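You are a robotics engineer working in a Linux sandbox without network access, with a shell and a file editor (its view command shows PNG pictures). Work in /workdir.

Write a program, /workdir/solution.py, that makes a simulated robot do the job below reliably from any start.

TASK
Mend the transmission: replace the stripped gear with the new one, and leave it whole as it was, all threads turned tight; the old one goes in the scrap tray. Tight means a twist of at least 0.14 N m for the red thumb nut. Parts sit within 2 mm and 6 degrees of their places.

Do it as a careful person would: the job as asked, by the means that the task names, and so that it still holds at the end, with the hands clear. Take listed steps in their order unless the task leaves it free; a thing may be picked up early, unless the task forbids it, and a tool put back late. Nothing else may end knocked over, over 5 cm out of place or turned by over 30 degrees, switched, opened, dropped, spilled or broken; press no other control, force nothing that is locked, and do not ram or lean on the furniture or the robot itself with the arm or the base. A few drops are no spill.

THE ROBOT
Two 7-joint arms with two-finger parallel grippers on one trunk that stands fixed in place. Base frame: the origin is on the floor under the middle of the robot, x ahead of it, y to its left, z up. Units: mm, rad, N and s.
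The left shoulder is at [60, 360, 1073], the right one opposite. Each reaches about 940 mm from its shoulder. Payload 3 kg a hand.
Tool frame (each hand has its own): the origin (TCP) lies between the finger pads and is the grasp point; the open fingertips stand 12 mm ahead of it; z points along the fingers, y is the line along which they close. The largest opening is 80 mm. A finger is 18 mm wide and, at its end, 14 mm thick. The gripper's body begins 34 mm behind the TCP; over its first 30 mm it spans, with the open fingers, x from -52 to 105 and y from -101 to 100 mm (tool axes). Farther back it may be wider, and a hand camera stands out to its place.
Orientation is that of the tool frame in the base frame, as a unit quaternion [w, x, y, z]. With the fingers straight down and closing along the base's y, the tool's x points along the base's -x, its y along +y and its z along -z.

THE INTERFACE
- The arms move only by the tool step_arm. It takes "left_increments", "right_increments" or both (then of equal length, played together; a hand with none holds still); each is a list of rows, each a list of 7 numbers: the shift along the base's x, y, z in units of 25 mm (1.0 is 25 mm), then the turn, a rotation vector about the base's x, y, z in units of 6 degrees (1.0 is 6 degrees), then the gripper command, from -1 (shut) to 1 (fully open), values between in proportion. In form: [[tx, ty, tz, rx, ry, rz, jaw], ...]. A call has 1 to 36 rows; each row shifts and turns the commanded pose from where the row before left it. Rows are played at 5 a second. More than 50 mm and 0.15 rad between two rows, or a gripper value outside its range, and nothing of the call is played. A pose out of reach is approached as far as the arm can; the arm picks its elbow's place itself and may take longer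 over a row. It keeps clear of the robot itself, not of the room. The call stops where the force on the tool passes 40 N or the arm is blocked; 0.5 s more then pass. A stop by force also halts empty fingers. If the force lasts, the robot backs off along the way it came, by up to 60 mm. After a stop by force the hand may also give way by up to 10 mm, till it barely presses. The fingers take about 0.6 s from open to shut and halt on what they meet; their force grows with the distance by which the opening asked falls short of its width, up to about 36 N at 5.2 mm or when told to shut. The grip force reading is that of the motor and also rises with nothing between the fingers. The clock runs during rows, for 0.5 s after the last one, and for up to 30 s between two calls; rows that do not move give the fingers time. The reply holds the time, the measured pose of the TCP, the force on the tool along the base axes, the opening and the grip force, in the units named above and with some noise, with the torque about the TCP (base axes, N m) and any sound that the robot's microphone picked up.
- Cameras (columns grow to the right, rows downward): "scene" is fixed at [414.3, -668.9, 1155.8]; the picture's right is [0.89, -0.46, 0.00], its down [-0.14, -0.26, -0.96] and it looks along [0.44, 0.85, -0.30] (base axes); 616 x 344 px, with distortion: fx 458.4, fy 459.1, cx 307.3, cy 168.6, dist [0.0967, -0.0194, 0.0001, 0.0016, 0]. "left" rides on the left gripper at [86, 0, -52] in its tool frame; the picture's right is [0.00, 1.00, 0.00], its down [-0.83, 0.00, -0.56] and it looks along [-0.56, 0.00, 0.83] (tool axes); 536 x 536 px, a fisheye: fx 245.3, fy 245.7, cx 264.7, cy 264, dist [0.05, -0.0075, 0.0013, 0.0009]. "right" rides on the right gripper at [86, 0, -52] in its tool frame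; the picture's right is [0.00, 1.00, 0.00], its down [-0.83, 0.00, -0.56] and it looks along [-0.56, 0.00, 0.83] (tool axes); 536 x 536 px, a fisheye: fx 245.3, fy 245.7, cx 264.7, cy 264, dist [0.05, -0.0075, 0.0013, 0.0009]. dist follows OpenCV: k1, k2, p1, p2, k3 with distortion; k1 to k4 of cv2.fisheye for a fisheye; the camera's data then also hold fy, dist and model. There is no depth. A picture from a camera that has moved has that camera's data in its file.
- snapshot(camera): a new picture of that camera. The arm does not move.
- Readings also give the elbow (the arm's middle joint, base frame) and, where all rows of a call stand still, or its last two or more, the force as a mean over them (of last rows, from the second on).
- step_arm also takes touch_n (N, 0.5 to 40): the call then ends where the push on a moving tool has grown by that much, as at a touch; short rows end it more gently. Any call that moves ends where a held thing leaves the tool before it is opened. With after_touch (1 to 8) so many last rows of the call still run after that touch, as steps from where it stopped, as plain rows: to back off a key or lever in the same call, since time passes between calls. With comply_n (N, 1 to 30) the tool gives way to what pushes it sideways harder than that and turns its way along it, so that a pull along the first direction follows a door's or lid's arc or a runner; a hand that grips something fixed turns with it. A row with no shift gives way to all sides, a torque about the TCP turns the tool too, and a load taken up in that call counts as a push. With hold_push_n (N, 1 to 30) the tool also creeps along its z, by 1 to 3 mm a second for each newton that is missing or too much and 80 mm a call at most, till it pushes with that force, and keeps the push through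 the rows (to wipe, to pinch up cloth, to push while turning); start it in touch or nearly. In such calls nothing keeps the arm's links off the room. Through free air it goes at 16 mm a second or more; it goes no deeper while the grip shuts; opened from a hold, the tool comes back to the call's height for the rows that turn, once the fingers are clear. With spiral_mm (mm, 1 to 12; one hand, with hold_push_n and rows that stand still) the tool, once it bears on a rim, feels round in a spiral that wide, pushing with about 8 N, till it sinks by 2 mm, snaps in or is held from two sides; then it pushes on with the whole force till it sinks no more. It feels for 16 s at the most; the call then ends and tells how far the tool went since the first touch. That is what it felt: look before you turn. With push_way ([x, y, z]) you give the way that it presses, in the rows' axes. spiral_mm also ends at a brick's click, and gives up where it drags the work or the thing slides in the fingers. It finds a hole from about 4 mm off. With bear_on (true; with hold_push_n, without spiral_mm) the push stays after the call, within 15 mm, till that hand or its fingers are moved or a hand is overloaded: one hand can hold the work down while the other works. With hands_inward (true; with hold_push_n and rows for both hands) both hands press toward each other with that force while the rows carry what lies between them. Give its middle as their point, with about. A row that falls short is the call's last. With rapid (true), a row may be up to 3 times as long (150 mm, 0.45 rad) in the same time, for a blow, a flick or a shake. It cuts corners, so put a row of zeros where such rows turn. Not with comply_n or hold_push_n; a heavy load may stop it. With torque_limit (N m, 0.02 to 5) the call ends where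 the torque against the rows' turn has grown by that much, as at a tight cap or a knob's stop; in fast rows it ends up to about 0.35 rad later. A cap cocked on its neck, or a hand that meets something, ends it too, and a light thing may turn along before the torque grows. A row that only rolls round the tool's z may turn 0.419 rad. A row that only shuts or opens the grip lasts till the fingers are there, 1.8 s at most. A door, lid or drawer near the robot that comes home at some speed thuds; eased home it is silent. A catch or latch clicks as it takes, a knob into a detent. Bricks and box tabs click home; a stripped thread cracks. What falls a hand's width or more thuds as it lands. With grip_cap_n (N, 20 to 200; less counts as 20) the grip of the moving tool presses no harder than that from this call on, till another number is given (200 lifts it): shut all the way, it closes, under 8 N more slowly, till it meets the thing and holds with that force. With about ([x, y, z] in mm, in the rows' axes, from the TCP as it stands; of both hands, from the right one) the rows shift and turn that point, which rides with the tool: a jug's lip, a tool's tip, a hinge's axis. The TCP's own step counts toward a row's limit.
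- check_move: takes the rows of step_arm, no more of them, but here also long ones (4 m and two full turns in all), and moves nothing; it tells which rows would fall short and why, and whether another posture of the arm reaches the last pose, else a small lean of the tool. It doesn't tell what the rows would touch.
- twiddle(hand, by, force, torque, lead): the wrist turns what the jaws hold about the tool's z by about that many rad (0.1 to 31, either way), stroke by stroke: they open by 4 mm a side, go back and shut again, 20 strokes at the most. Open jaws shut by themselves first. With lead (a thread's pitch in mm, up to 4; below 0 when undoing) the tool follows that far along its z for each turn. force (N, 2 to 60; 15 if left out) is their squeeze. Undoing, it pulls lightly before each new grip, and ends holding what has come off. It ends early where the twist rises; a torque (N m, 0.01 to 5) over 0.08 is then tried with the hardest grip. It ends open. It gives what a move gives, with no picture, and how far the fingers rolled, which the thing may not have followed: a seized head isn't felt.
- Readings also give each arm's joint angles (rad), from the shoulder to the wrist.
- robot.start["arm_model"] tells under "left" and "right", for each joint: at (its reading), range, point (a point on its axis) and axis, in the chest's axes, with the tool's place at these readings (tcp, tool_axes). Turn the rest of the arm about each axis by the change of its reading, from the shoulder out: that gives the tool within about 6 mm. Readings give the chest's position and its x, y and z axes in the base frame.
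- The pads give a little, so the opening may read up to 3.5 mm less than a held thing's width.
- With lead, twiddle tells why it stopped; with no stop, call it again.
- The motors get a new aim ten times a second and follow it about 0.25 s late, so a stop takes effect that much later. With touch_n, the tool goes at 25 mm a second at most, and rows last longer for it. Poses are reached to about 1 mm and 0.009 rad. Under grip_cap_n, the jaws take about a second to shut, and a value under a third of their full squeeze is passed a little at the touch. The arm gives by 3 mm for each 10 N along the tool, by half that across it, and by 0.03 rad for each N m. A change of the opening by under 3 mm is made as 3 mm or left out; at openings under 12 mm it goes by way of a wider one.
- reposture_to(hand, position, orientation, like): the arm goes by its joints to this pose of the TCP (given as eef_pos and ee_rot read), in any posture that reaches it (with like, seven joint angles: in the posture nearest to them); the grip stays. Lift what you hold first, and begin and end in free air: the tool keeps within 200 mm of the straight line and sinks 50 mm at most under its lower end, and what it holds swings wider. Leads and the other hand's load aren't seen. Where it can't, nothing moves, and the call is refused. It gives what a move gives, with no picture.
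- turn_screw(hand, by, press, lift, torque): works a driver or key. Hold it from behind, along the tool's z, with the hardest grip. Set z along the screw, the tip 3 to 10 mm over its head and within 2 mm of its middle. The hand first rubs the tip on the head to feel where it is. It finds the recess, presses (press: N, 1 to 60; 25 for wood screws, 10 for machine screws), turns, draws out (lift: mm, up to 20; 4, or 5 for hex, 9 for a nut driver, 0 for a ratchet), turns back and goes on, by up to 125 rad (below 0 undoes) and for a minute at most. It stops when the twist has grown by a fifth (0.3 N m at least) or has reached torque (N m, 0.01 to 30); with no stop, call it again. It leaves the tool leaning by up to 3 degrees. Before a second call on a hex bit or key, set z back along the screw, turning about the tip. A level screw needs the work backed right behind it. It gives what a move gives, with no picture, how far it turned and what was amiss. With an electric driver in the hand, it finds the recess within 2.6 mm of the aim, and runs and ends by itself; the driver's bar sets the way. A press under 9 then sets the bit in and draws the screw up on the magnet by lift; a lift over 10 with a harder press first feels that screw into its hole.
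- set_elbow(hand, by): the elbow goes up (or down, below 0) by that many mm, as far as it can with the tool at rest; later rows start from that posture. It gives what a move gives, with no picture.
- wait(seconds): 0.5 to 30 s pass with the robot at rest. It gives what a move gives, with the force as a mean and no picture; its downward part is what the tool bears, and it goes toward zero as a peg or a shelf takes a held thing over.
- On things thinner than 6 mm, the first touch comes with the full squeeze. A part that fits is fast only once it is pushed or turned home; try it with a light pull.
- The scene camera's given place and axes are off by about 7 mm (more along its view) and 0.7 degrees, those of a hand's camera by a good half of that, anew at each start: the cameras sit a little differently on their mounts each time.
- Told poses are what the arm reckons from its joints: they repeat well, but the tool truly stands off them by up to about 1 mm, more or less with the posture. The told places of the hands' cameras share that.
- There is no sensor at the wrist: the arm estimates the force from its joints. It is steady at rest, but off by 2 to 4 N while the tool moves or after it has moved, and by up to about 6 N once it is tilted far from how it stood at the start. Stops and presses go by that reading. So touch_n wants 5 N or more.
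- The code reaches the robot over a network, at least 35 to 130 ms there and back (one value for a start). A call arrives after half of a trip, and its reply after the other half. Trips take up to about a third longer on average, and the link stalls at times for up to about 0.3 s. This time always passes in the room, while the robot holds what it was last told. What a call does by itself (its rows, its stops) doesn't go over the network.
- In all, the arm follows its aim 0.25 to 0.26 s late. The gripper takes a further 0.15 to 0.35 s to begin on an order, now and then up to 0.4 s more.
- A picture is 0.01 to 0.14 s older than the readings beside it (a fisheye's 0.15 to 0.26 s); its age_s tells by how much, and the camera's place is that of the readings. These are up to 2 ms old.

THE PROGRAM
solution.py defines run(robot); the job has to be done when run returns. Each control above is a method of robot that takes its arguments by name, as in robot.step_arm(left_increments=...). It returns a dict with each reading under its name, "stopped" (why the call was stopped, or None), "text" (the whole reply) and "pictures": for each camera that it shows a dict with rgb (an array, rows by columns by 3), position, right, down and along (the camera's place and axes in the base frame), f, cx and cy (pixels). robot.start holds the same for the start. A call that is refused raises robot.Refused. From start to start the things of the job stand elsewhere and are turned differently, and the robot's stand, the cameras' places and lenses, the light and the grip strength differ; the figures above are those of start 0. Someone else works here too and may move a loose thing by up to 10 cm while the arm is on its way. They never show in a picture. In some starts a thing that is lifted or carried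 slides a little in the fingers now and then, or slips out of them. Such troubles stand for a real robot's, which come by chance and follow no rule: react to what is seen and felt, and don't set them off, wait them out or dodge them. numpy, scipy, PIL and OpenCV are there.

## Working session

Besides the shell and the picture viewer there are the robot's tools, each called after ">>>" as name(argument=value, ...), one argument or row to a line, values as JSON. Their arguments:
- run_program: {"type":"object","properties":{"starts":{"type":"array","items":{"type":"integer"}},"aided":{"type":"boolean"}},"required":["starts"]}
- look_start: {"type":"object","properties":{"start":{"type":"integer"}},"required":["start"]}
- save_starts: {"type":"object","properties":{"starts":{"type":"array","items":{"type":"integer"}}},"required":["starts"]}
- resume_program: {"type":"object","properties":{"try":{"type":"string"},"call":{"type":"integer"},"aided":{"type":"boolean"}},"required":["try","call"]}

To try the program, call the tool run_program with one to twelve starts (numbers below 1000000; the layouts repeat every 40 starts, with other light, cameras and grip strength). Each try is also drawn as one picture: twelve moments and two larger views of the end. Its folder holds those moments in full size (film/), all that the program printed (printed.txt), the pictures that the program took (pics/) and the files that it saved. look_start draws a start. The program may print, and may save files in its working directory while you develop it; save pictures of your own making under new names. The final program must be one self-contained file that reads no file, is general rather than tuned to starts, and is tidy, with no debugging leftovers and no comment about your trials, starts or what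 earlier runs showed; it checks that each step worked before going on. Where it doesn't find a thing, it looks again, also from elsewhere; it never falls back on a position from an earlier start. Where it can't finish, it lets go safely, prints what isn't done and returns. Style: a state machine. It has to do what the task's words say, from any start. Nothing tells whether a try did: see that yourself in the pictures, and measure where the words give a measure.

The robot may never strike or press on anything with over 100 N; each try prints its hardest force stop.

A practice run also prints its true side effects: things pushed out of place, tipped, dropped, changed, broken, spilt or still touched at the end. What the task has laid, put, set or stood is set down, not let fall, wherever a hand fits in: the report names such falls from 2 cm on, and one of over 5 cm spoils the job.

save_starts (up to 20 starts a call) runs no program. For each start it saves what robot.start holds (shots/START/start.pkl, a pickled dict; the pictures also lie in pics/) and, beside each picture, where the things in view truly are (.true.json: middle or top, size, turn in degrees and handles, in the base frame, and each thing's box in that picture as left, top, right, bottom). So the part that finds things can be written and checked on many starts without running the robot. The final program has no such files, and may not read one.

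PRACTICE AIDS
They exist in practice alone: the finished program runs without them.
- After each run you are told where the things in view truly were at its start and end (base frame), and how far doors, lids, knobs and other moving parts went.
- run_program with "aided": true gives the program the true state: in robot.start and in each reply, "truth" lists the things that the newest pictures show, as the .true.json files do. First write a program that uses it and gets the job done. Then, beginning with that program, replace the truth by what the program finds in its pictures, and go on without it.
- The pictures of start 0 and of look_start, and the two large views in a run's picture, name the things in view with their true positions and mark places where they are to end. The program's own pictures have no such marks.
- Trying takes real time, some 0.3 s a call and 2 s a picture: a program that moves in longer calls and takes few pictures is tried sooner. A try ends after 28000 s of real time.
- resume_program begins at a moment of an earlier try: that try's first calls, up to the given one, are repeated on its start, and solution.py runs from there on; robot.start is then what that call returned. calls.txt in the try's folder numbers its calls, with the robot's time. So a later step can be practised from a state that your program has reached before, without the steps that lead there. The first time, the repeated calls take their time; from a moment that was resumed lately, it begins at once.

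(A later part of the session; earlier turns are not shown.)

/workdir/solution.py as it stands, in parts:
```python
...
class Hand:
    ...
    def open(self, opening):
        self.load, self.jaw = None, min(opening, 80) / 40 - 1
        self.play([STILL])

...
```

View /workdir/runs/033_start19/film.png

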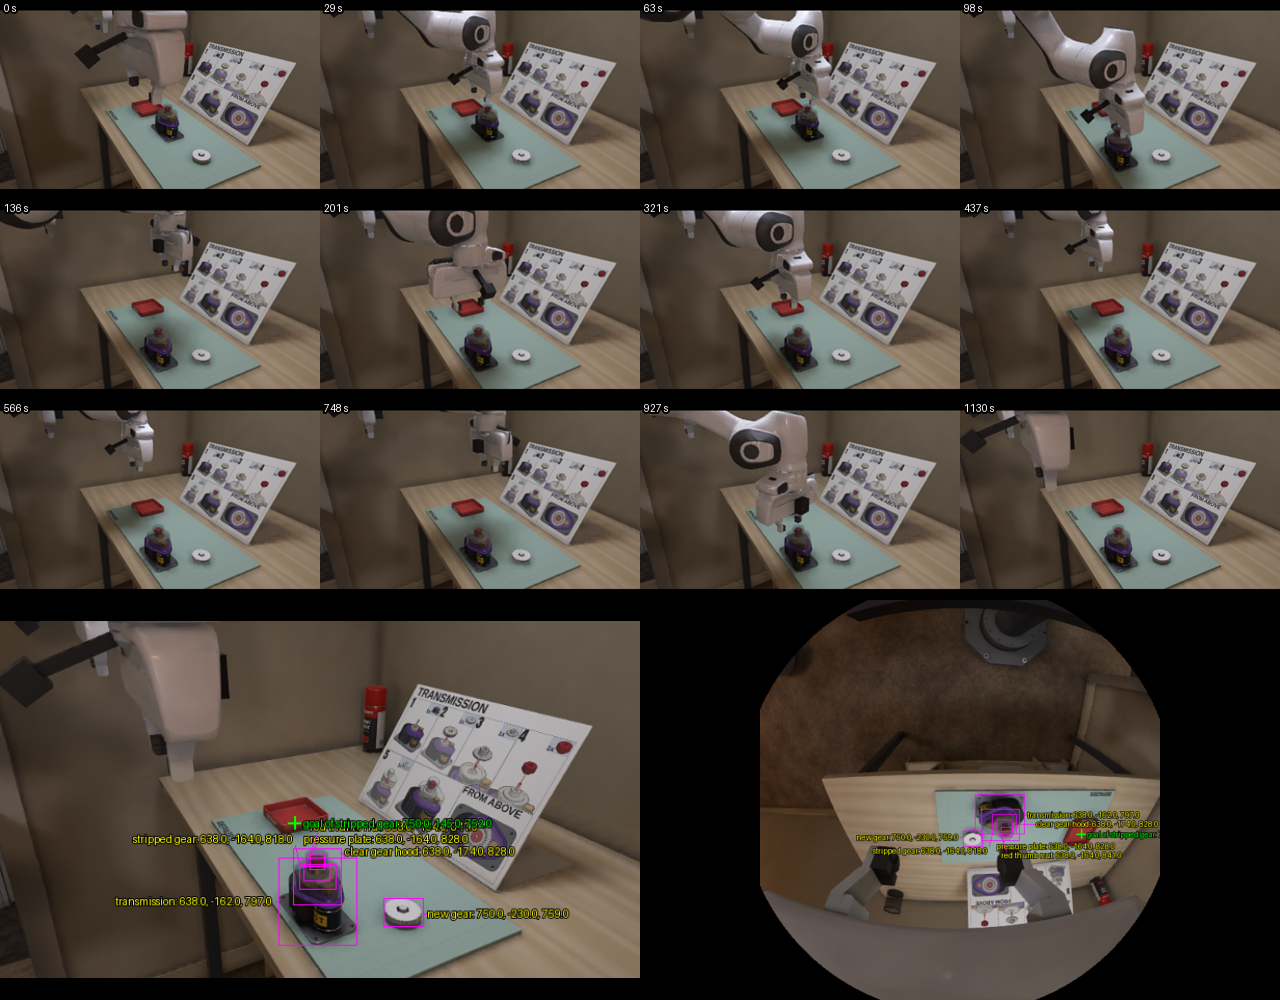

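```bash
cd /workdir; grep -A3 "take_hold hood" runs/0{29,32,33}_*/log.txt | grep -B1 "pop" | grep -v "^--" | awk '{print}' | sed 's/.*runs\///; s/\/log.txt.//' | cut -c1-60 | paste - - | head -50
cat > dev/y0.py <<'P'
import numpy as np
from scipy.spatial.transform import Rotation as R
def run(robot):
    side='right' if robot.start['right_eef_pos'][2]<robot.start['left_eef_pos'][2] else 'left'
    last={}
    F=open('log.txt','w',buffering=1)
    np.set_printoptions(suppress=True,precision=1)
    def rep(tag,r):
        for t in r.get('truth') or []: last[t['name']]=t
        g=lambda n:(last.get(n,{}).get('centre'),last.get(n,{}).get('tilt'))
        print(tag,'t %.1f'%r['time'],np.round(r[side+'_eef_pos'],1),'F',r[side+'_ft_force'],'w',r[side+'_gripper_width'],r[side+'_grasp_force'],'hood',*g('clear gear hood'),'box',*g('transmission'),r.get('heard') or '',(r.get('stopped') or '')[:80],file=F)
        return r
    def step(d,jaw,n=1,still=0,**k):
        d=np.r_[d,np.zeros(6-len(d))]/([25]*3+[6]*3)/n
        return robot.step_arm(**{side+'_increments':[[*map(float,d),jaw]]*n+[[0,0,0,0,0,0,jaw]]*still},**k)
    jaw=robot.start[side+'_gripper_width']/40-1
P
cat dev/y0.py > solution.py; cat >> solution.py <<'P'
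    rep('wait',robot.wait(seconds=1))
    rep('shut',step([0,0,0],-1,2,grip_cap_n=25))
    rep('wait',robot.wait(seconds=1))
    for i in range(8): rep('up',step([0,0,.7],-1,1,3))
    for i in range(3): rep('down',step([0,0,-2],-1,1,3))
    rep('press',step([0,0,0],-1,8,hold_push_n=26))
    rep('ease',step([0,0,6],-1,3,3))
    for i in range(12): rep('up',step([0,0,.7],-1,1,3))
    for i in range(4): rep('down',step([0,0,-2],-1,1,3))
    rep('press',step([0,0,0],-1,8,hold_push_n=26))
    rep('open',step([0,0,0],jaw,1))
    rep('ease',step([0,0,6],jaw,3,3))
    rep('wait',robot.wait(seconds=1))
    rep('shut',step([0,0,0],-1,2,grip_cap_n=25))
    rep('wait',robot.wait(seconds=1))
    for i in range(8): rep('up',step([0,0,.7],-1,1,3))
P
```

```text
029_start1 37    72   > take_hold hood	029_start1 38    74    ** HEARD pop
029_start10 38    70   > take_hold hood	029_start10 40    74    ** HEARD pop
029_start11 36    71   > take_hold hood	029_start11 38    75    ** HEARD pop
029_start12 38    73   > take_hold hood	029_start12 39    75    ** HEARD pop
029_start14 37    74   > take_hold hood	029_start14 39    78    ** HEARD pop
029_start2 38    73   > take_hold hood	029_start2 39    75    ** HEARD pop
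029_start3 39    71   > take_hold hood	029_start3 41    75    ** HEARD pop
029_start31 38    71   > take_hold hood	029_start31 40    75    ** HEARD pop
029_start5 39    72   > take_hold hood	029_start5 41    76    ** HEARD pop
029_start6 37    72   > take_hold hood	029_start6 39    76    ** HEARD pop
029_start8 39    73   > take_hold hood	029_start8 40    75    ** HEARD pop
029_start9 38    72   > take_hold hood	029_start9 39    74    ** HEARD pop
032_start0 39    72   > take_hold hood	032_start0 40    74    ** HEARD pop
032_start12 39    72   > take_hold hood	032_start12 40    74    ** HEARD pop
032_start15 36    71   > take_hold hood	032_start15 38    76    ** HEARD pop
032_start16 37    71   > take_hold hood	032_start16 39    75    ** HEARD pop
032_start17 39    70   > take_hold hood	032_start17 40    72    ** HEARD pop
032_start18 40    71   > take_hold hood	032_start18 42    75    ** HEARD pop
032_start19 37    70   > take_hold hood	032_start19 38    72    ** HEARD pop
032_start20 39    73   > take_hold hood	032_start20 40    75    ** HEARD pop
032_start25 36    68   > take_hold hood	032_start25 38    72    ** HEARD pop
032_start26 39    73   > take_hold hood	032_start26 40    75    ** HEARD pop
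032_start3 40    70   > take_hold hood	032_start3 42    74    ** HEARD pop
032_start30 40    74   > take_hold hood	032_start30 42    78    ** HEARD pop
033_start19 40    75   > take_hold hood	033_start19 41    77    ** HEARD pop
033_start20 39    76   > take_hold hood	033_start20 40    78    ** HEARD pop
033_start26 37    73   > take_hold hood	033_start26 39    77    ** HEARD pop
033_start41 38    80   > take_hold hood	033_start41 40    84    ** HEARD pop
033_start47 40    75   > take_hold hood	033_start47 41    77    ** HEARD pop
033_start53 40    75   > take_hold hood	033_start53 42    79    ** HEARD pop
033_start54 38    74   > take_hold hood	033_start54 40    78    ** HEARD pop
033_start62 39    74   > take_hold hood	033_start62 41    77    ** HEARD pop
033_start63 39    75   > take_hold hood	033_start63 41    79    ** HEARD pop
033_start67 36    72   > take_hold hood	033_start67 38    76    ** HEARD pop
033_start71 37    72   > take_hold hood	033_start71 39    76    ** HEARD pop
033_start73 39    73   > take_hold hood	033_start73 41    77    ** HEARD pop
```

>>> resume_program(
  try="033_start19",
  call=40,
  aided=true,
)

```text
start 19: the program ran to its end; ended at 146 s after 46 calls; force stops 0; side effects: spur hood is still touched; picture: runs/034_start19/film.png
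truly, at the start (base frame, mm): new gear middle [750.0, -230.0, 759.0], turned -90.0 degrees; pressure plate middle [735.0, -50.0, 828.0], turned -90.0 degrees; red thumb nut middle [735.0, -50.0, 841.0], turned -90.0 degrees; clear gear hood middle [735.0, -60.0, 828.0], turned -90.0 degrees; stripped gear middle [735.0, -50.0, 818.0], turned -90.0 degrees; spur scrap top [750.0, 145.0, 752.0], turned -90.0 degrees; scrap tray middle [750.0, 145.0, 760.0], turned -90.0 degrees; transmission middle [735.0, -48.0, 797.0], turned -90.0 degrees
truly, at the end (base frame, mm): new gear middle [750.0, -230.0, 759.0], turned -90.0 degrees; pressure plate middle [735.0, -49.0, 828.0], turned -90.0 degrees; red thumb nut middle [735.0, -49.0, 841.0], turned -90.0 degrees; clear gear hood middle [735.0, -59.0, 828.0], turned -90.0 degrees; stripped gear middle [735.0, -49.0, 818.0], turned -90.0 degrees; spur scrap top [750.0, 145.0, 752.0], turned -90.0 degrees; transmission middle [735.0, -47.0, 797.0], turned -90.0 degrees; repair board middle [740.0, -50.0, 753.0], turned -90.0 degrees; scrap tray middle [750.0, 145.0, 760.0], turned -90.0 degrees; transmission leaflet middle [1029.0, -30.0, 873.0], turned -90.0 degrees
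```

```bash
cd /workdir; cat runs/034_start19/log.txt | cut -c1-220
```

```text
wait t 76.2 [733.7 -50.  846.8] F [-3.0, -0.6, -0.2] w 54.0 0.1 hood [735.0, -60.0, 828.0] 0 box [735.0, -48.0, 797.0] 0  
shut t 78.5 [733.6 -50.2 846. ] F [-5.4, -3.3, 1.0] w 34.0 22.1 hood [735.0, -59.0, 828.0] 0 box [735.0, -48.0, 797.0] 0  
wait t 80.1 [733.7 -50.2 846. ] F [-5.4, -3.1, 1.1] w 34.0 22.0 hood [735.0, -59.0, 828.0] 0 box [735.0, -48.0, 797.0] 0  
up t 81.5 [733.7 -50.2 846. ] F [-4.8, -2.7, 0.4] w 34.0 21.6 hood [735.0, -59.0, 828.0] 0 box [735.0, -48.0, 797.0] 0  
up t 82.9 [733.9 -49.9 847.5] F [-2.0, -1.9, 1.0] w 34.0 22.0 hood [735.0, -59.0, 830.0] 0 box [735.0, -48.0, 797.0] 0 pop 
up t 84.3 [733.9 -49.9 847.6] F [-2.1, -1.9, 1.1] w 34.0 21.8 hood [735.0, -59.0, 830.0] 0 box [735.0, -48.0, 797.0] 0  
up t 85.7 [733.8 -50.1 848.7] F [-1.7, -1.5, 1.5] w 34.0 21.9 hood [735.0, -59.0, 831.0] 0 box [735.0, -48.0, 797.0] 0  
up t 87.1 [733.8 -50.1 849.7] F [-1.0, -0.6, 1.5] w 34.0 21.7 hood [735.0, -59.0, 832.0] 0 box [735.0, -48.0, 797.0] 0  
up t 88.5 [733.6 -49.9 850.3] F [-1.1, -1.9, 0.5] w 34.0 22.2 hood [735.0, -59.0, 833.0] 0 box [735.0, -48.0, 797.0] 0  
up t 90.0 [733.6 -49.9 850.3] F [-1.0, -2.0, 0.5] w 34.0 21.7 hood [735.0, -59.0, 833.0] 0 box [735.0, -48.0, 797.0] 0  
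up t 91.4 [734.  -50.2 851.4] F [-1.4, -1.9, -0.5] w 34.0 22.0 hood [735.0, -59.0, 834.0] 0 box [735.0, -48.0, 797.0] 0  
down t 92.8 [733.8 -50.1 849.8] F [-1.3, -2.0, -1.2] w 34.0 22.1 hood [735.0, -59.0, 832.0] 0 box [735.0, -48.0, 797.0] 0  
down t 94.2 [733.8 -50.2 847.8] F [-1.6, -0.9, -1.7] w 34.0 21.6 hood [735.0, -59.0, 830.0] 0 box [735.0, -48.0, 797.0] 0  
down t 95.7 [733.8 -50.1 847. ] F [-2.1, -1.6, 1.6] w 34.0 21.8 hood [735.0, -59.0, 829.0] 0 box [735.0, -48.0, 797.0] 0  
press t 97.9 [735.3 -49.9 842.5] F [-12.0, -9.3, 25.5] w 34.0 22.0 hood [735.0, -59.0, 828.0] 0 box [735.0, -48.0, 797.0] 0 snap 
ease t 99.7 [735.2 -49.9 842.5] F [-6.9, -7.1, 15.8] w 34.0 22.2 hood [735.0, -59.0, 828.0] 0 box [735.0, -48.0, 797.0] 0  
up t 101.1 [735.3 -49.9 842.5] F [-6.7, -7.0, 15.7] w 34.0 21.4 hood [735.0, -59.0, 828.0] 0 box [735.0, -48.0, 797.0] 0  
up t 102.5 [735.3 -49.9 842.4] F [-6.0, -6.6, 14.0] w 34.0 22.1 hood [735.0, -59.0, 828.0] 0 box [735.0, -48.0, 797.0] 0  
up t 103.9 [735.3 -49.8 842.5] F [-5.3, -6.3, 12.4] w 34.0 22.0 hood [735.0, -59.0, 828.0] 0 box [735.0, -48.0, 797.0] 0  
up t 105.4 [735.3 -49.8 842.5] F [-5.2, -6.3, 12.3] w 34.0 22.2 hood [735.0, -59.0, 828.0] 0 box [735.0, -47.0, 797.0] 0  
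up t 106.8 [735.3 -49.8 842.5] F [-4.4, -5.8, 10.4] w 34.0 22.2 hood [735.0, -59.0, 828.0] 0 box [735.0, -47.0, 797.0] 0  
up t 108.2 [735.3 -49.8 842.5] F [-1.3, -3.4, 8.3] w 34.0 22.5 hood [735.0, -59.0, 828.0] 0 box [735.0, -47.0, 797.0] 0  
up t 109.6 [735.3 -49.8 842.5] F [-1.5, -3.2, 8.3] w 34.0 21.9 hood [735.0, -59.0, 828.0] 0 box [735.0, -47.0, 797.0] 0  
up t 111.0 [735.3 -49.7 842.5] F [-2.8, -4.7, 7.2] w 34.0 21.7 hood [735.0, -59.0, 828.0] 0 box [735.0, -47.0, 797.0] 0  
up t 112.5 [735.2 -49.7 842.5] F [0.3, -2.5, 4.9] w 34.0 22.1 hood [735.0, -59.0, 828.0] 0 box [735.0, -47.0, 797.0] 0  
up t 113.9 [735.2 -49.7 842.5] F [0.2, -2.5, 4.9] w 34.0 21.6 hood [735.0, -59.0, 828.0] 0 box [735.0, -47.0, 797.0] 0  
up t 115.3 [735.1 -49.7 842.5] F [-1.1, -4.2, 3.9] w 34.0 21.8 hood [735.0, -59.0, 828.0] 0 box [735.0, -47.0, 797.0] 0  
up t 116.7 [735.1 -49.7 842.5] F [-0.5, -3.8, 2.3] w 34.0 21.9 hood [735.0, -59.0, 828.0] 0 box [735.0, -47.0, 797.0] 0  
down t 118.1 [735.1 -49.7 842.5] F [-4.1, -4.3, 6.0] w 34.0 22.2 hood [735.0, -59.0, 828.0] 0 box [735.0, -47.0, 797.0] 0  
down t 119.5 [735.1 -49.6 842.5] F [-3.3, -5.3, 8.8] w 34.0 21.6 hood [735.0, -59.0, 828.0] 0 box [735.0, -47.0, 797.0] 0  
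down t 121.0 [735.1 -49.6 842.5] F [-4.9, -3.7, 12.0] w 34.0 21.6 hood [735.0, -59.0, 828.0] 0 box [735.0, -47.0, 797.0] 0  
down t 122.4 [735.1 -49.6 842.5] F [-3.9, -4.8, 15.0] w 34.0 21.8 hood [735.0, -59.0, 828.0] 0 box [735.0, -47.0, 797.0] 0  
press t 124.6 [735.3 -49.5 842.4] F [-9.8, -7.8, 27.0] w 34.0 22.0 hood [735.0, -59.0, 828.0] 0 box [735.0, -47.0, 797.0] 0  
open t 126.7 [735.1 -49.5 842.5] F [-2.9, -1.5, 1.3] w 54.1 0.0 hood [735.0, -59.0, 828.0] 0 box [735.0, -47.0, 797.0] 0  
ease t 128.5 [735.3 -49.5 842.3] F [-3.7, -4.1, 15.1] w 54.1 0.1 hood [735.0, -59.0, 828.0] 0 box [735.0, -47.0, 797.0] 0  
wait t 130.1 [735.3 -49.4 842.3] F [-3.7, -4.4, 15.2] w 54.1 0.4 hood [735.0, -59.0, 828.0] 0 box [735.0, -47.0, 797.0] 0  
shut t 132.6 [735.4 -49.5 842.4] F [-5.2, -3.6, 14.0] w 34.0 22.7 hood [735.0, -59.0, 828.0] 0 box [735.0, -47.0, 797.0] 0  
wait t 134.2 [735.4 -49.5 842.4] F [-5.0, -3.4, 13.9] w 34.0 22.4 hood [735.0, -59.0, 828.0] 0 box [735.0, -47.0, 797.0] 0  
up t 135.7 [735.4 -49.4 842.4] F [-4.3, -3.1, 12.3] w 34.0 21.8 hood [735.0, -59.0, 828.0] 0 box [735.0, -47.0, 797.0] 0  
up t 137.1 [735.4 -49.4 842.4] F [-3.4, -2.5, 10.6] w 34.0 22.1 hood [735.0, -59.0, 828.0] 0 box [735.0, -47.0, 797.0] 0  
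up t 138.5 [735.4 -49.4 842.4] F [-3.4, -2.6, 10.6] w 34.0 21.6 hood [735.0, -59.0, 828.0] 0 box [735.0, -47.0, 797.0] 0  
up t 139.9 [735.4 -49.4 842.4] F [-2.8, -2.1, 9.1] w 34.0 22.3 hood [735.0, -59.0, 828.0] 0 box [735.0, -47.0, 797.0] 0  
up t 141.3 [735.4 -49.4 842.4] F [-1.9, -1.7, 7.2] w 34.0 22.1 hood [735.0, -59.0, 828.0] 0 box [735.0, -47.0, 797.0] 0  
up t 142.7 [735.4 -49.4 842.4] F [-1.7, -2.0, 7.1] w 34.0 21.7 hood [735.0, -59.0, 828.0] 0 box [735.0, -47.0, 797.0] 0  
up t 144.2 [735.3 -49.4 842.4] F [-0.9, -1.4, 5.5] w 34.0 22.6 hood [735.0, -59.0, 828.0] 0 box [735.0, -47.0, 797.0] 0  
up t 145.6 [735.3 -49.4 842.4] F [-2.5, -0.8, 4.3] w 34.0 21.7 hood [735.0, -59.0, 828.0] 0 box [735.0, -47.0, 797.0] 0  
```

```bash
cd /workdir/dev; wc -l p*.py; cat build.sh; cat p1_geom.py p2_shapes.py p3_view.py
```

```text
  101 p1_geom.py
  123 p2_shapes.py
  181 p3_view.py
   83 p4_find.py
  205 p5_hand.py
  122 p6_bench.py
  512 p7_job.py
 1327 total
#!/bin/bash
cd /workdir/dev
python3 - "$@" <<'P'
import sys,re
parts=[open(f+'.py').read().strip('\n') for f in 'p1_geom p2_shapes p3_view p4_find p5_hand p6_bench p7_job'.split()]
s='\n\n\n'.join(parts)+'\n'
for extra in sys.argv[1:]: s+=open(extra+'.py').read()
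open('/workdir/solution.py','w').write(s)
P
python3 -m py_compile /workdir/solution.py; python3 -m pyflakes /workdir/solution.py 2>/dev/null; wc -l /workdir/solution.py
"""Mends the transmission: swaps the stripped gear for the new one and rebuilds it.

Lengths are in mm and yaws in degrees, in the base frame. A thing's pose is
(x, y, z, yaw), where x, y is its axis and z its underside. A hand's stance is
(x, y, z, yaw, tilt) of its TCP, where the tilt is about the closing line.
"""
from copy import copy
from dataclasses import dataclass
from enum import Enum
from itertools import product

import cv2
import numpy as np
from scipy.ndimage import gaussian_filter1d
from scipy.optimize import least_squares
from scipy.spatial import KDTree
from scipy.spatial.transform import Rotation

UP = np.array([0.0, 0.0, 1.0])
STILL = (0, 0, 0, 0, 0, 0)
FINGERS_DOWN = Rotation.from_quat([0, 1, 0, 0])


# ------------------------------------------------------------------ geometry

def wrap(angle, period=360.0):
    return (angle + period / 2) % period - period / 2


def turned(vectors, yaw):
    """The vectors (2D or 3D), turned about the vertical."""
    vectors = np.asarray(vectors, float)
    c, s = np.cos(np.radians(yaw)), np.sin(np.radians(yaw))
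    x, y = vectors[..., 0], vectors[..., 1]
    parts = [c * x - s * y, s * x + c * y]
    if vectors.shape[-1] == 3:
        parts.append(vectors[..., 2] + 0 * parts[0])
    return np.stack(parts, -1)


def placed(points, pose):
    """A model's points in the base frame, for one pose or an array of poses."""
    pose = np.asarray(pose, float)[..., None, :]
    return turned(points, pose[..., 3]) + pose[..., :3]


def unit(vectors):
    return vectors / (np.linalg.norm(vectors, axis=-1, keepdims=True) + 1e-12)


def gap(a, b):
    """Level distance between two places."""
    return float(np.hypot(a[0] - b[0], a[1] - b[1]))


def outline(discs, step):
    """Points and outward normals round the hull of discs (x, y, r), given anticlockwise."""
    discs = np.array(discs, float)
    if len(discs) == 1:
        count = max(12, round(2 * np.pi * discs[0, 2] / step))
        normals = turned([1, 0], np.arange(count) * 360 / count)
        return discs[0, :2] + discs[0, 2] * normals, normals
    following = np.roll(discs, -1, 0)
    sides = following - discs
    bearings = np.degrees(np.arctan2(sides[:, 1], sides[:, 0])
                          - np.arccos(-sides[:, 2] / np.hypot(sides[:, 0], sides[:, 1])))
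    points, normals = [], []
    for here, there, before, bearing in zip(discs, following, np.roll(bearings, 1), bearings):
        sweep = (bearing - before) % 360
        count = round(np.radians(sweep) * here[2] / step)
        arc = turned([1, 0], before + sweep * (np.arange(count) + 0.5) / max(count, 1))
        normal = turned([1, 0], bearing)
        a, b = here[:2] + here[2] * normal, there[:2] + there[2] * normal
        count = max(1, round(gap(a, b) / step))
        points += [here[:2] + here[2] * arc, a + np.outer((np.arange(count) + 0.5) / count, b - a)]
        normals += [arc, np.tile(normal, (count, 1))]
    return np.concatenate(points), np.concatenate(normals)


def disc(radius, x=0.0, y=0.0):
    return [(x, y, radius)]


def oblong(half_x, half_y, corner, y=0.0):
    return [(i * (half_x - corner), y + j * (half_y - corner), corner)
            for i, j in ((1, -1), (1, 1), (-1, 1), (-1, -1))]


def hexagon(across_flats):
    return [(*turned([across_flats / 3 ** 0.5, 0], angle), 0) for angle in range(0, 360, 60)]


COMPASS = turned([1, 0], np.arange(0, 360, 15))


def outside(points, discs):
    """How far level points lie outside the hull of the discs; negative inside."""
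    discs = np.array(discs, float)
    support = (COMPASS @ discs[:, :2].T + discs[:, 2]).max(1)
    return (points[..., :2] @ COMPASS.T - support).max(-1)

# -------------------------------------------------------------------- things

ANY, PURPLE, RED, GREEN, DARK = (0, 0, 0), (0.6, -1.2, 0.6), (1, -1, 0), (-1, 1, 0), (-0.4, -0.4, -0.2)
FAR, ALL, NEAR = -1, 0, 1
FINGERTIP = 12.3  # ahead of the TCP


@dataclass
class Edge:
    """A level outline of a thing."""
    discs: list
    z: float
    side: int = ALL      # the side, seen from the camera, on which it shows
    tint: tuple = ANY    # how the colour inside differs from that outside
    step: float = 2.0    # mm between its points
    blur: float = 1.0    # how soft it is, in pixels
    run: float = 1.6     # pixels along it that are averaged to either side


class Shape:
    """A thing's edges, and its body as upright solids (discs, low, high)."""

    def __init__(self, edges, solids, period=360, grain=3.0, clear=False, sure=(0.57, 0.6)):
        self.solids = solids
        self.opaque = [] if clear else solids
        self.period = period                   # it looks the same when turned by this; 0 if round
        self.grain = grain                     # mm between the places that a search tries
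        self.faint = 0.05 if clear else 0.15   # the contrast to be expected of its edges
        self.sure = sure                       # the shares of its edges that must agree, and must show
        outlines = [outline(edge.discs, edge.step) for edge in edges]
        owner = np.repeat(np.arange(len(edges)), [len(points) for points, _ in outlines])
        z, self.side, self.tints, self.blur, self.run = (
            np.array([getattr(edge, field) for edge in edges], float)[owner]
            for field in ('z', 'side', 'tint', 'blur', 'run'))
        self.points = np.c_[np.concatenate([points for points, _ in outlines]), z]
        self.normals = np.c_[np.concatenate([normals for _, normals in outlines]), 0 * z]
        self.skin = np.array([(*point, level) for discs, low, high in solids
                              for point in outline(discs, 7)[0]
                              for level in np.linspace(low, high, 2 + int((high - low) / 12))])
        self.height = max(high for _, _, high in solids)


BOARD_HALF = (150, 280)
MAT = oblong(*BOARD_HALF, 0)
BOARD = Shape([Edge(MAT, -1, FAR, GREEN, step=10)], [(MAT, -4, -1)])

DECK = [(0, 0, 37.8), (0, -34.3, 23.1)]
DECK_FOOT = [(0, 0, 37.4), (0, -34.3, 22.7)]
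BASE = oblong(37.35, 63.45, 11.4, y=1.7)
HOUSING = disc(30.1, y=27.5)
SHAFT_TOP = 98
GEARBOX_SHAPE = Shape(
    [Edge(DECK_FOOT, 50.3, NEAR, PURPLE), Edge(DECK, 53.7, FAR, PURPLE), Edge(BASE, 4, step=3),
     Edge(HOUSING, 49, FAR, DARK, step=3), Edge(HOUSING, 4, NEAR, DARK, step=3),
     *[Edge(disc(2.5, x, y), 4.7, ALL, DARK) for x in (-30, 30) for y in (-53.3, 57.3)]],
    [(BASE, 0, 4), (HOUSING, 4, 49), (disc(30), 4, 49), (disc(20, y=-33), 4, 49), (DECK, 49, 54),
     (disc(10, y=-33), 54, 74), (disc(19), 62, 66), (disc(3), 66, SHAFT_TOP)],
    sure=(0.5, 0.3))

NUT_SHAPE = Shape(
    [Edge(disc(10.7), 14.2, FAR, RED, step=1.2), Edge(disc(10.55), 5.3, NEAR, RED, step=1.2),
     Edge(disc(3.2), 14.6, ALL, DARK, step=1.2)],
    [(disc(10.4), 4.6, 14.5)], period=0, grain=2)

PLATE_SHAPE = Shape(
    [Edge(disc(18.85), 3.8, FAR), Edge(disc(18.85), 0.8, NEAR),
     Edge(disc(9), 12.8, step=1.5), Edge(disc(3.2), 12.8, ALL, DARK, step=1.2)],
    [(disc(18.5), 0.8, 3.8), (disc(8.6), 3.8, 12.8)], period=0, grain=2)

BORE, WEB = hexagon(17.7), hexagon(46)
GEAR_SHAPE = Shape(
    [Edge(disc(27), 8, FAR, blur=2.2, run=3.5), Edge(disc(27.3), 0, NEAR, blur=2.2, run=3.5),
     Edge(BORE, 8, step=1, run=2.5), Edge(BORE, 0, FAR, step=1, run=2.5)],
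    [([BORE[i - 1], WEB[i - 1], WEB[i], BORE[i]], 0, 8) for i in range(6)], period=60)

SKIRT = [(0, 0, 33.9), (0, -34.55, 18.25)]
CEILING = [(0, 0, 31.3), (0, -34.55, 15.65)]
HOOD_SHAPE = Shape(
    [Edge(SKIRT, 0, NEAR, run=5), Edge(SKIRT, 28.1, FAR, run=5), Edge(CEILING, 26, NEAR, run=5),
     Edge(disc(14.35), 26, NEAR, run=4), Edge(disc(16.8), 52.3, FAR, run=4)],
    [(SKIRT, 0, 28), (disc(17), 28, 52.5)], clear=True)

TRAY_SHAPE = Shape(
    [Edge(oblong(55, 55, 8), 23.5, FAR, RED, step=4), Edge(oblong(53, 53, 8), 0.5, NEAR, RED, step=4)],
    [([(*turned((53.5, y), yaw), 1.5) for y in (-51, 51)], 0, 24) for yaw in range(0, 360, 90)],
    period=90, grain=6, sure=(0.78, 0.4))
TRAY_FLOOR = 4

PEG_SHAPE = Shape([Edge(disc(6), 19)], [(disc(20), 0, 7), (disc(6), 7, 19)], period=0)
PEG_LEDGE = 7


@dataclass(frozen=True, eq=False)
class Thing:
    name: str
    shape: Shape


@dataclass(frozen=True, eq=False)
class Part(Thing):
    width: float          # across the place where it is gripped
    rise: float           # of that place over its underside
    seat: float           # of its underside over the board, when it is mounted
    entry: float          # likewise, where it meets what guides it there
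    lane: tuple           # where it is laid aside: from the shaft, with y toward the other arm
    squeeze: float = 200  # the grip's cap in N

    @property
    def overlap(self):
        """How far the fingertips reach down its side, which is how far it can slide in them."""
        return self.shape.height - self.rise + FINGERTIP


GEARBOX = Thing('transmission', GEARBOX_SHAPE)
TRAY = Thing('scrap tray', TRAY_SHAPE)
PEG = Thing('peg', PEG_SHAPE)
HOOD = Part('hood', HOOD_SHAPE, width=34, rise=45, seat=54, entry=58, lane=(-98, -115), squeeze=25)
NUT = Part('thumb nut', NUT_SHAPE, width=21, rise=13, seat=86, entry=SHAFT_TOP, lane=(-115, 15))
PLATE = Part('pressure plate', PLATE_SHAPE, width=17, rise=16.5, seat=74, entry=SHAFT_TOP, lane=(-115, 75))
OLD_GEAR = Part('stripped gear', GEAR_SHAPE, width=53.4, rise=13, seat=66, entry=74, lane=(-112, 165))
NEW_GEAR = Part('new gear', GEAR_SHAPE, width=53.4, rise=13, seat=66, entry=74, lane=(-112, 165))



# -------------------------------------------------------------------- vision

class View:
    """A picture of a hand camera, with the places of the camera and of its hand."""

    def __init__(self, picture, tcp, attitude, opening, correction, held=()):
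        self.rgb = np.asarray(picture['rgb'], np.float32)
        axes = np.array([picture['right'], picture['down'], picture['along']], float).T
        self.told_axes = Rotation.from_matrix(axes).as_matrix()
        self.told_place = np.array(picture['position'], float)
        self.focal = np.array([picture['f'], picture['fy']])
        self.centre = np.array([picture['cx'], picture['cy']])
        self.lens = np.r_[picture['dist'][::-1], 1.0]
        self.tcp, self.attitude, self.opening, self.held = tcp, attitude, opening, list(held)
        self.correct(correction)

    def correct(self, correction):
        """Shifts (mm) and turns (degrees) the camera from its told place, in its own axes."""
        self.place = self.told_place + self.told_axes @ correction[:3]
        self.axes = self.told_axes @ Rotation.from_rotvec(correction[3:6], degrees=True).as_matrix()
        return self

    def project(self, points):
        local = (points - self.place) @ self.axes
        radial = np.hypot(local[..., 0], local[..., 1]) + 1e-9
        angle = np.arctan2(radial, local[..., 2])
        scale = angle * np.polyval(self.lens, angle * angle) / radial
        return local[..., :2] * scale[..., None] * self.focal + self.centre

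    def at_height(self, pixels, z):
        """Where the pixels' rays meet a level plane."""
        flat = (pixels - self.centre) / self.focal
        radial = np.linalg.norm(flat, axis=-1, keepdims=True) + 1e-9
        angle = radial
        for _ in range(6):
            angle = radial / np.polyval(self.lens, angle * angle)
        rays = np.concatenate([flat * np.sin(angle) / radial, np.cos(angle)], -1) @ self.axes.T
        return self.place + rays * (z - self.place[2]) / np.minimum(rays[..., 2:], -1e-3)

    def sample(self, pixels, image=None):
        image = self.rgb if image is None else image
        rows = pixels.reshape(-1, pixels.shape[-2], 2).astype(np.float32)
        blocks = [cv2.remap(image, rows[i:i + 30000], None, cv2.INTER_LINEAR)
                  for i in range(0, len(rows), 30000)]
        return np.concatenate(blocks).reshape(pixels.shape[:-1] + image.shape[2:])

    def shows(self, points, things=()):
        """Which points are in the picture and not hidden by the hand or by (shape, pose) things."""
        pixels = self.project(points)
        seen = np.linalg.norm(pixels - self.centre, axis=-1) < 272
        seen &= ((pixels > 6) & (pixels < np.array(self.rgb.shape[1::-1]) - 7)).all(-1)
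        to_tool = self.attitude.as_matrix()
        eye = (self.place - self.tcp) @ to_tool
        sight = (points - self.place) @ to_tool + 1e-9
        half = self.opening / 2
        boxes = [((-52, -101, -120), (37, 101, -32))]
        for side in (1, -1):
            boxes += [((-10, side * (half - 0.5), -11), (10, side * (half + 16), 13)),
                      ((-12, side * (half + 5), -36), (12, side * (half + 50), -5))]
        for corners in np.array(boxes, float):
            a, b = (corners[0] - eye) / sight, (corners[1] - eye) / sight
            enter, leave = np.minimum(a, b).max(-1), np.maximum(a, b).min(-1)
            seen &= (enter > leave) | (enter > 1) | (leave < 0)
        for shape, pose in things:
            local = turned(points - pose[:3], -pose[3])
            sight = turned(self.place - pose[:3], -pose[3]) - local
            slope = sight / np.maximum(sight[..., 2:], 1e-3)
            for discs, low, high in shape.opaque:
                for level in np.linspace(low, high, 2 + int((high - low) / 8)):
                    rise = level - local[..., 2]
                    seen &= (rise < 0.8) | (outside(local + slope * rise[..., None], discs) > 0.3)
        return seen


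def contrast(step, brightness, tints):
    """How strongly colour steps across edges (inside less outside) count."""
    tinted = (step * tints).sum(-1)
    plain = np.sqrt((step * step).mean(-1))
    return np.where(tints.any(-1), tinted, plain) / (brightness + 25)


class Trace:
    """The edges of a shape that a view shows when the shape stands about at a pose."""

    def __init__(self, view, shape, pose, others=()):
        self.view = view
        points = placed(shape.points, pose)
        facing = (turned(shape.normals, pose[3]) * unit(view.place - points)).sum(1)
        turned_out = (shape.side * facing > 0.05) | (shape.side == 0)
        keep = turned_out & view.shows(points, [(shape, np.asarray(pose, float)), *others])
        self.index = np.flatnonzero(keep)
        self.points, self.normals = shape.points[self.index], shape.normals[self.index]
        self.tints, self.blur, self.run = shape.tints[self.index], shape.blur[self.index], shape.run[self.index]
        self.faint = shape.faint
        self.share = len(self.index) / np.count_nonzero(turned_out)
        self.found = self.across = self.strength = None

    def frame(self, pose):
        """The edges' pixels, with unit steps across (outward) and along them."""
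        points = placed(self.points, pose)
        normals = turned(self.normals, pose[3])
        pixels = self.view.project(points)
        along = unit(self.view.project(points + 0.3 * np.cross(UP, normals)) - pixels)
        across = along[:, ::-1] * (-1, 1)
        outward = self.view.project(points + 0.3 * normals) - pixels
        return pixels, across * np.sign((outward * across).sum(1))[:, None], along

    def measure(self, pose, reach):
        """Looks for each edge up to reach pixels to either side of where the pose puts it."""
        if not len(self.index):
            self.found, self.across, self.strength = np.zeros((0, 2)), np.zeros((0, 2)), np.zeros(0)
            return
        pixels, across, along = self.frame(pose)
        offsets = np.arange(-reach - 4, reach + 4.1, 0.5)
        lines = pixels + offsets[:, None, None] * across
        profile = np.mean([self.view.sample(lines + k * self.run[:, None] * along)
                           for k in np.linspace(-1, 1, 7)], 0)
        step = np.empty_like(profile)
        for blur in np.unique(self.blur):
            chosen = self.blur == blur
            step[:, chosen] = -5 * blur * gaussian_filter1d(profile[:, chosen], 1.8 * blur, 0, 1)
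        score = contrast(step, profile.mean((0, 2)), self.tints)
        peaks = (score[1:-1] >= score[:-2]) & (score[1:-1] >= score[2:])
        nearness = np.clip(1 - 0.5 * (offsets[1:-1] / reach) ** 2, 0, 1) * (abs(offsets[1:-1]) <= reach)
        merit = np.where(peaks, score[1:-1], 0) * nearness[:, None]
        best, each = merit.argmax(0) + 1, np.arange(len(pixels))
        a, b, c = score[best - 1, each], score[best, each], score[best + 1, each]
        shift = offsets[best] + np.clip(0.25 * (a - c) / np.minimum(a - 2 * b + c, -1e-9), -0.5, 0.5)
        self.found, self.across = pixels + shift[:, None] * across, across
        self.strength = np.where(merit.max(0) > 0, np.clip(1.9 * b / self.faint - 0.25, 0, 1), 0)

    def misses(self, pose):
        """How many pixels the measured edges lie from the shape's."""
        pixels = self.view.project(placed(self.points, pose))
        return ((self.found - pixels) * self.across).sum(1) / self.blur

    def residuals(self, pose):
        misses = self.misses(pose)
        return np.sign(misses) * np.sqrt(self.strength * np.log1p((misses / 0.6) ** 2))


def fit(views, shape, pose, spread, others=(), reaches=(4, 3, 2.5, 2, 2)):
    """Refines a pose that is known to within spread. Gives it and the share of edges that agree."""
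    start = pose = np.array(pose, float)
    for reach in reaches:
        traces = [Trace(view, shape, pose, others) for view in views]
        if sum(len(trace.index) for trace in traces) < 12:
            return start, 0.0
        for trace in traces:
            trace.measure(pose, reach)
        pose = least_squares(
            lambda p: np.concatenate([t.residuals(p) for t in traces] + [(p - start) / spread]),
            pose, max_nfev=15).x
    agree = np.concatenate([(abs(t.misses(pose)) < 0.8) & (t.strength > 0.15) for t in traces])
    return pose, float(agree.mean())


def calibrate(views, board):
    """Finds the camera's correction, and the board's place, from the board's edges in the views."""
    def unpack(values):
        return values[:6], np.array([values[6], values[7], board[2], values[8]])

    def residuals(values):
        correction, pose = unpack(values)
        for view in views:
            view.correct(correction)
        return np.concatenate([t.residuals(pose) for t in traces] + [correction / ([4] * 3 + [0.08] * 3)])

    values = np.r_[np.zeros(6), board[0], board[1], board[3]]
    for reach in (16, 6, 3):
        correction, pose = unpack(values)
        traces = [Trace(view.correct(correction), BOARD, pose) for view in views]
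        for trace in traces:
            trace.measure(pose, reach)
            trace.blur = trace.blur * reach / 3
        values = least_squares(residuals, values, max_nfev=30).x
    correction, pose = unpack(values)
    misses = residuals(values)[:-6]
    strong = np.concatenate([t.strength for t in traces]) > 0.3
    return correction, pose, float(np.mean(strong & (abs(misses) < 1)))
```

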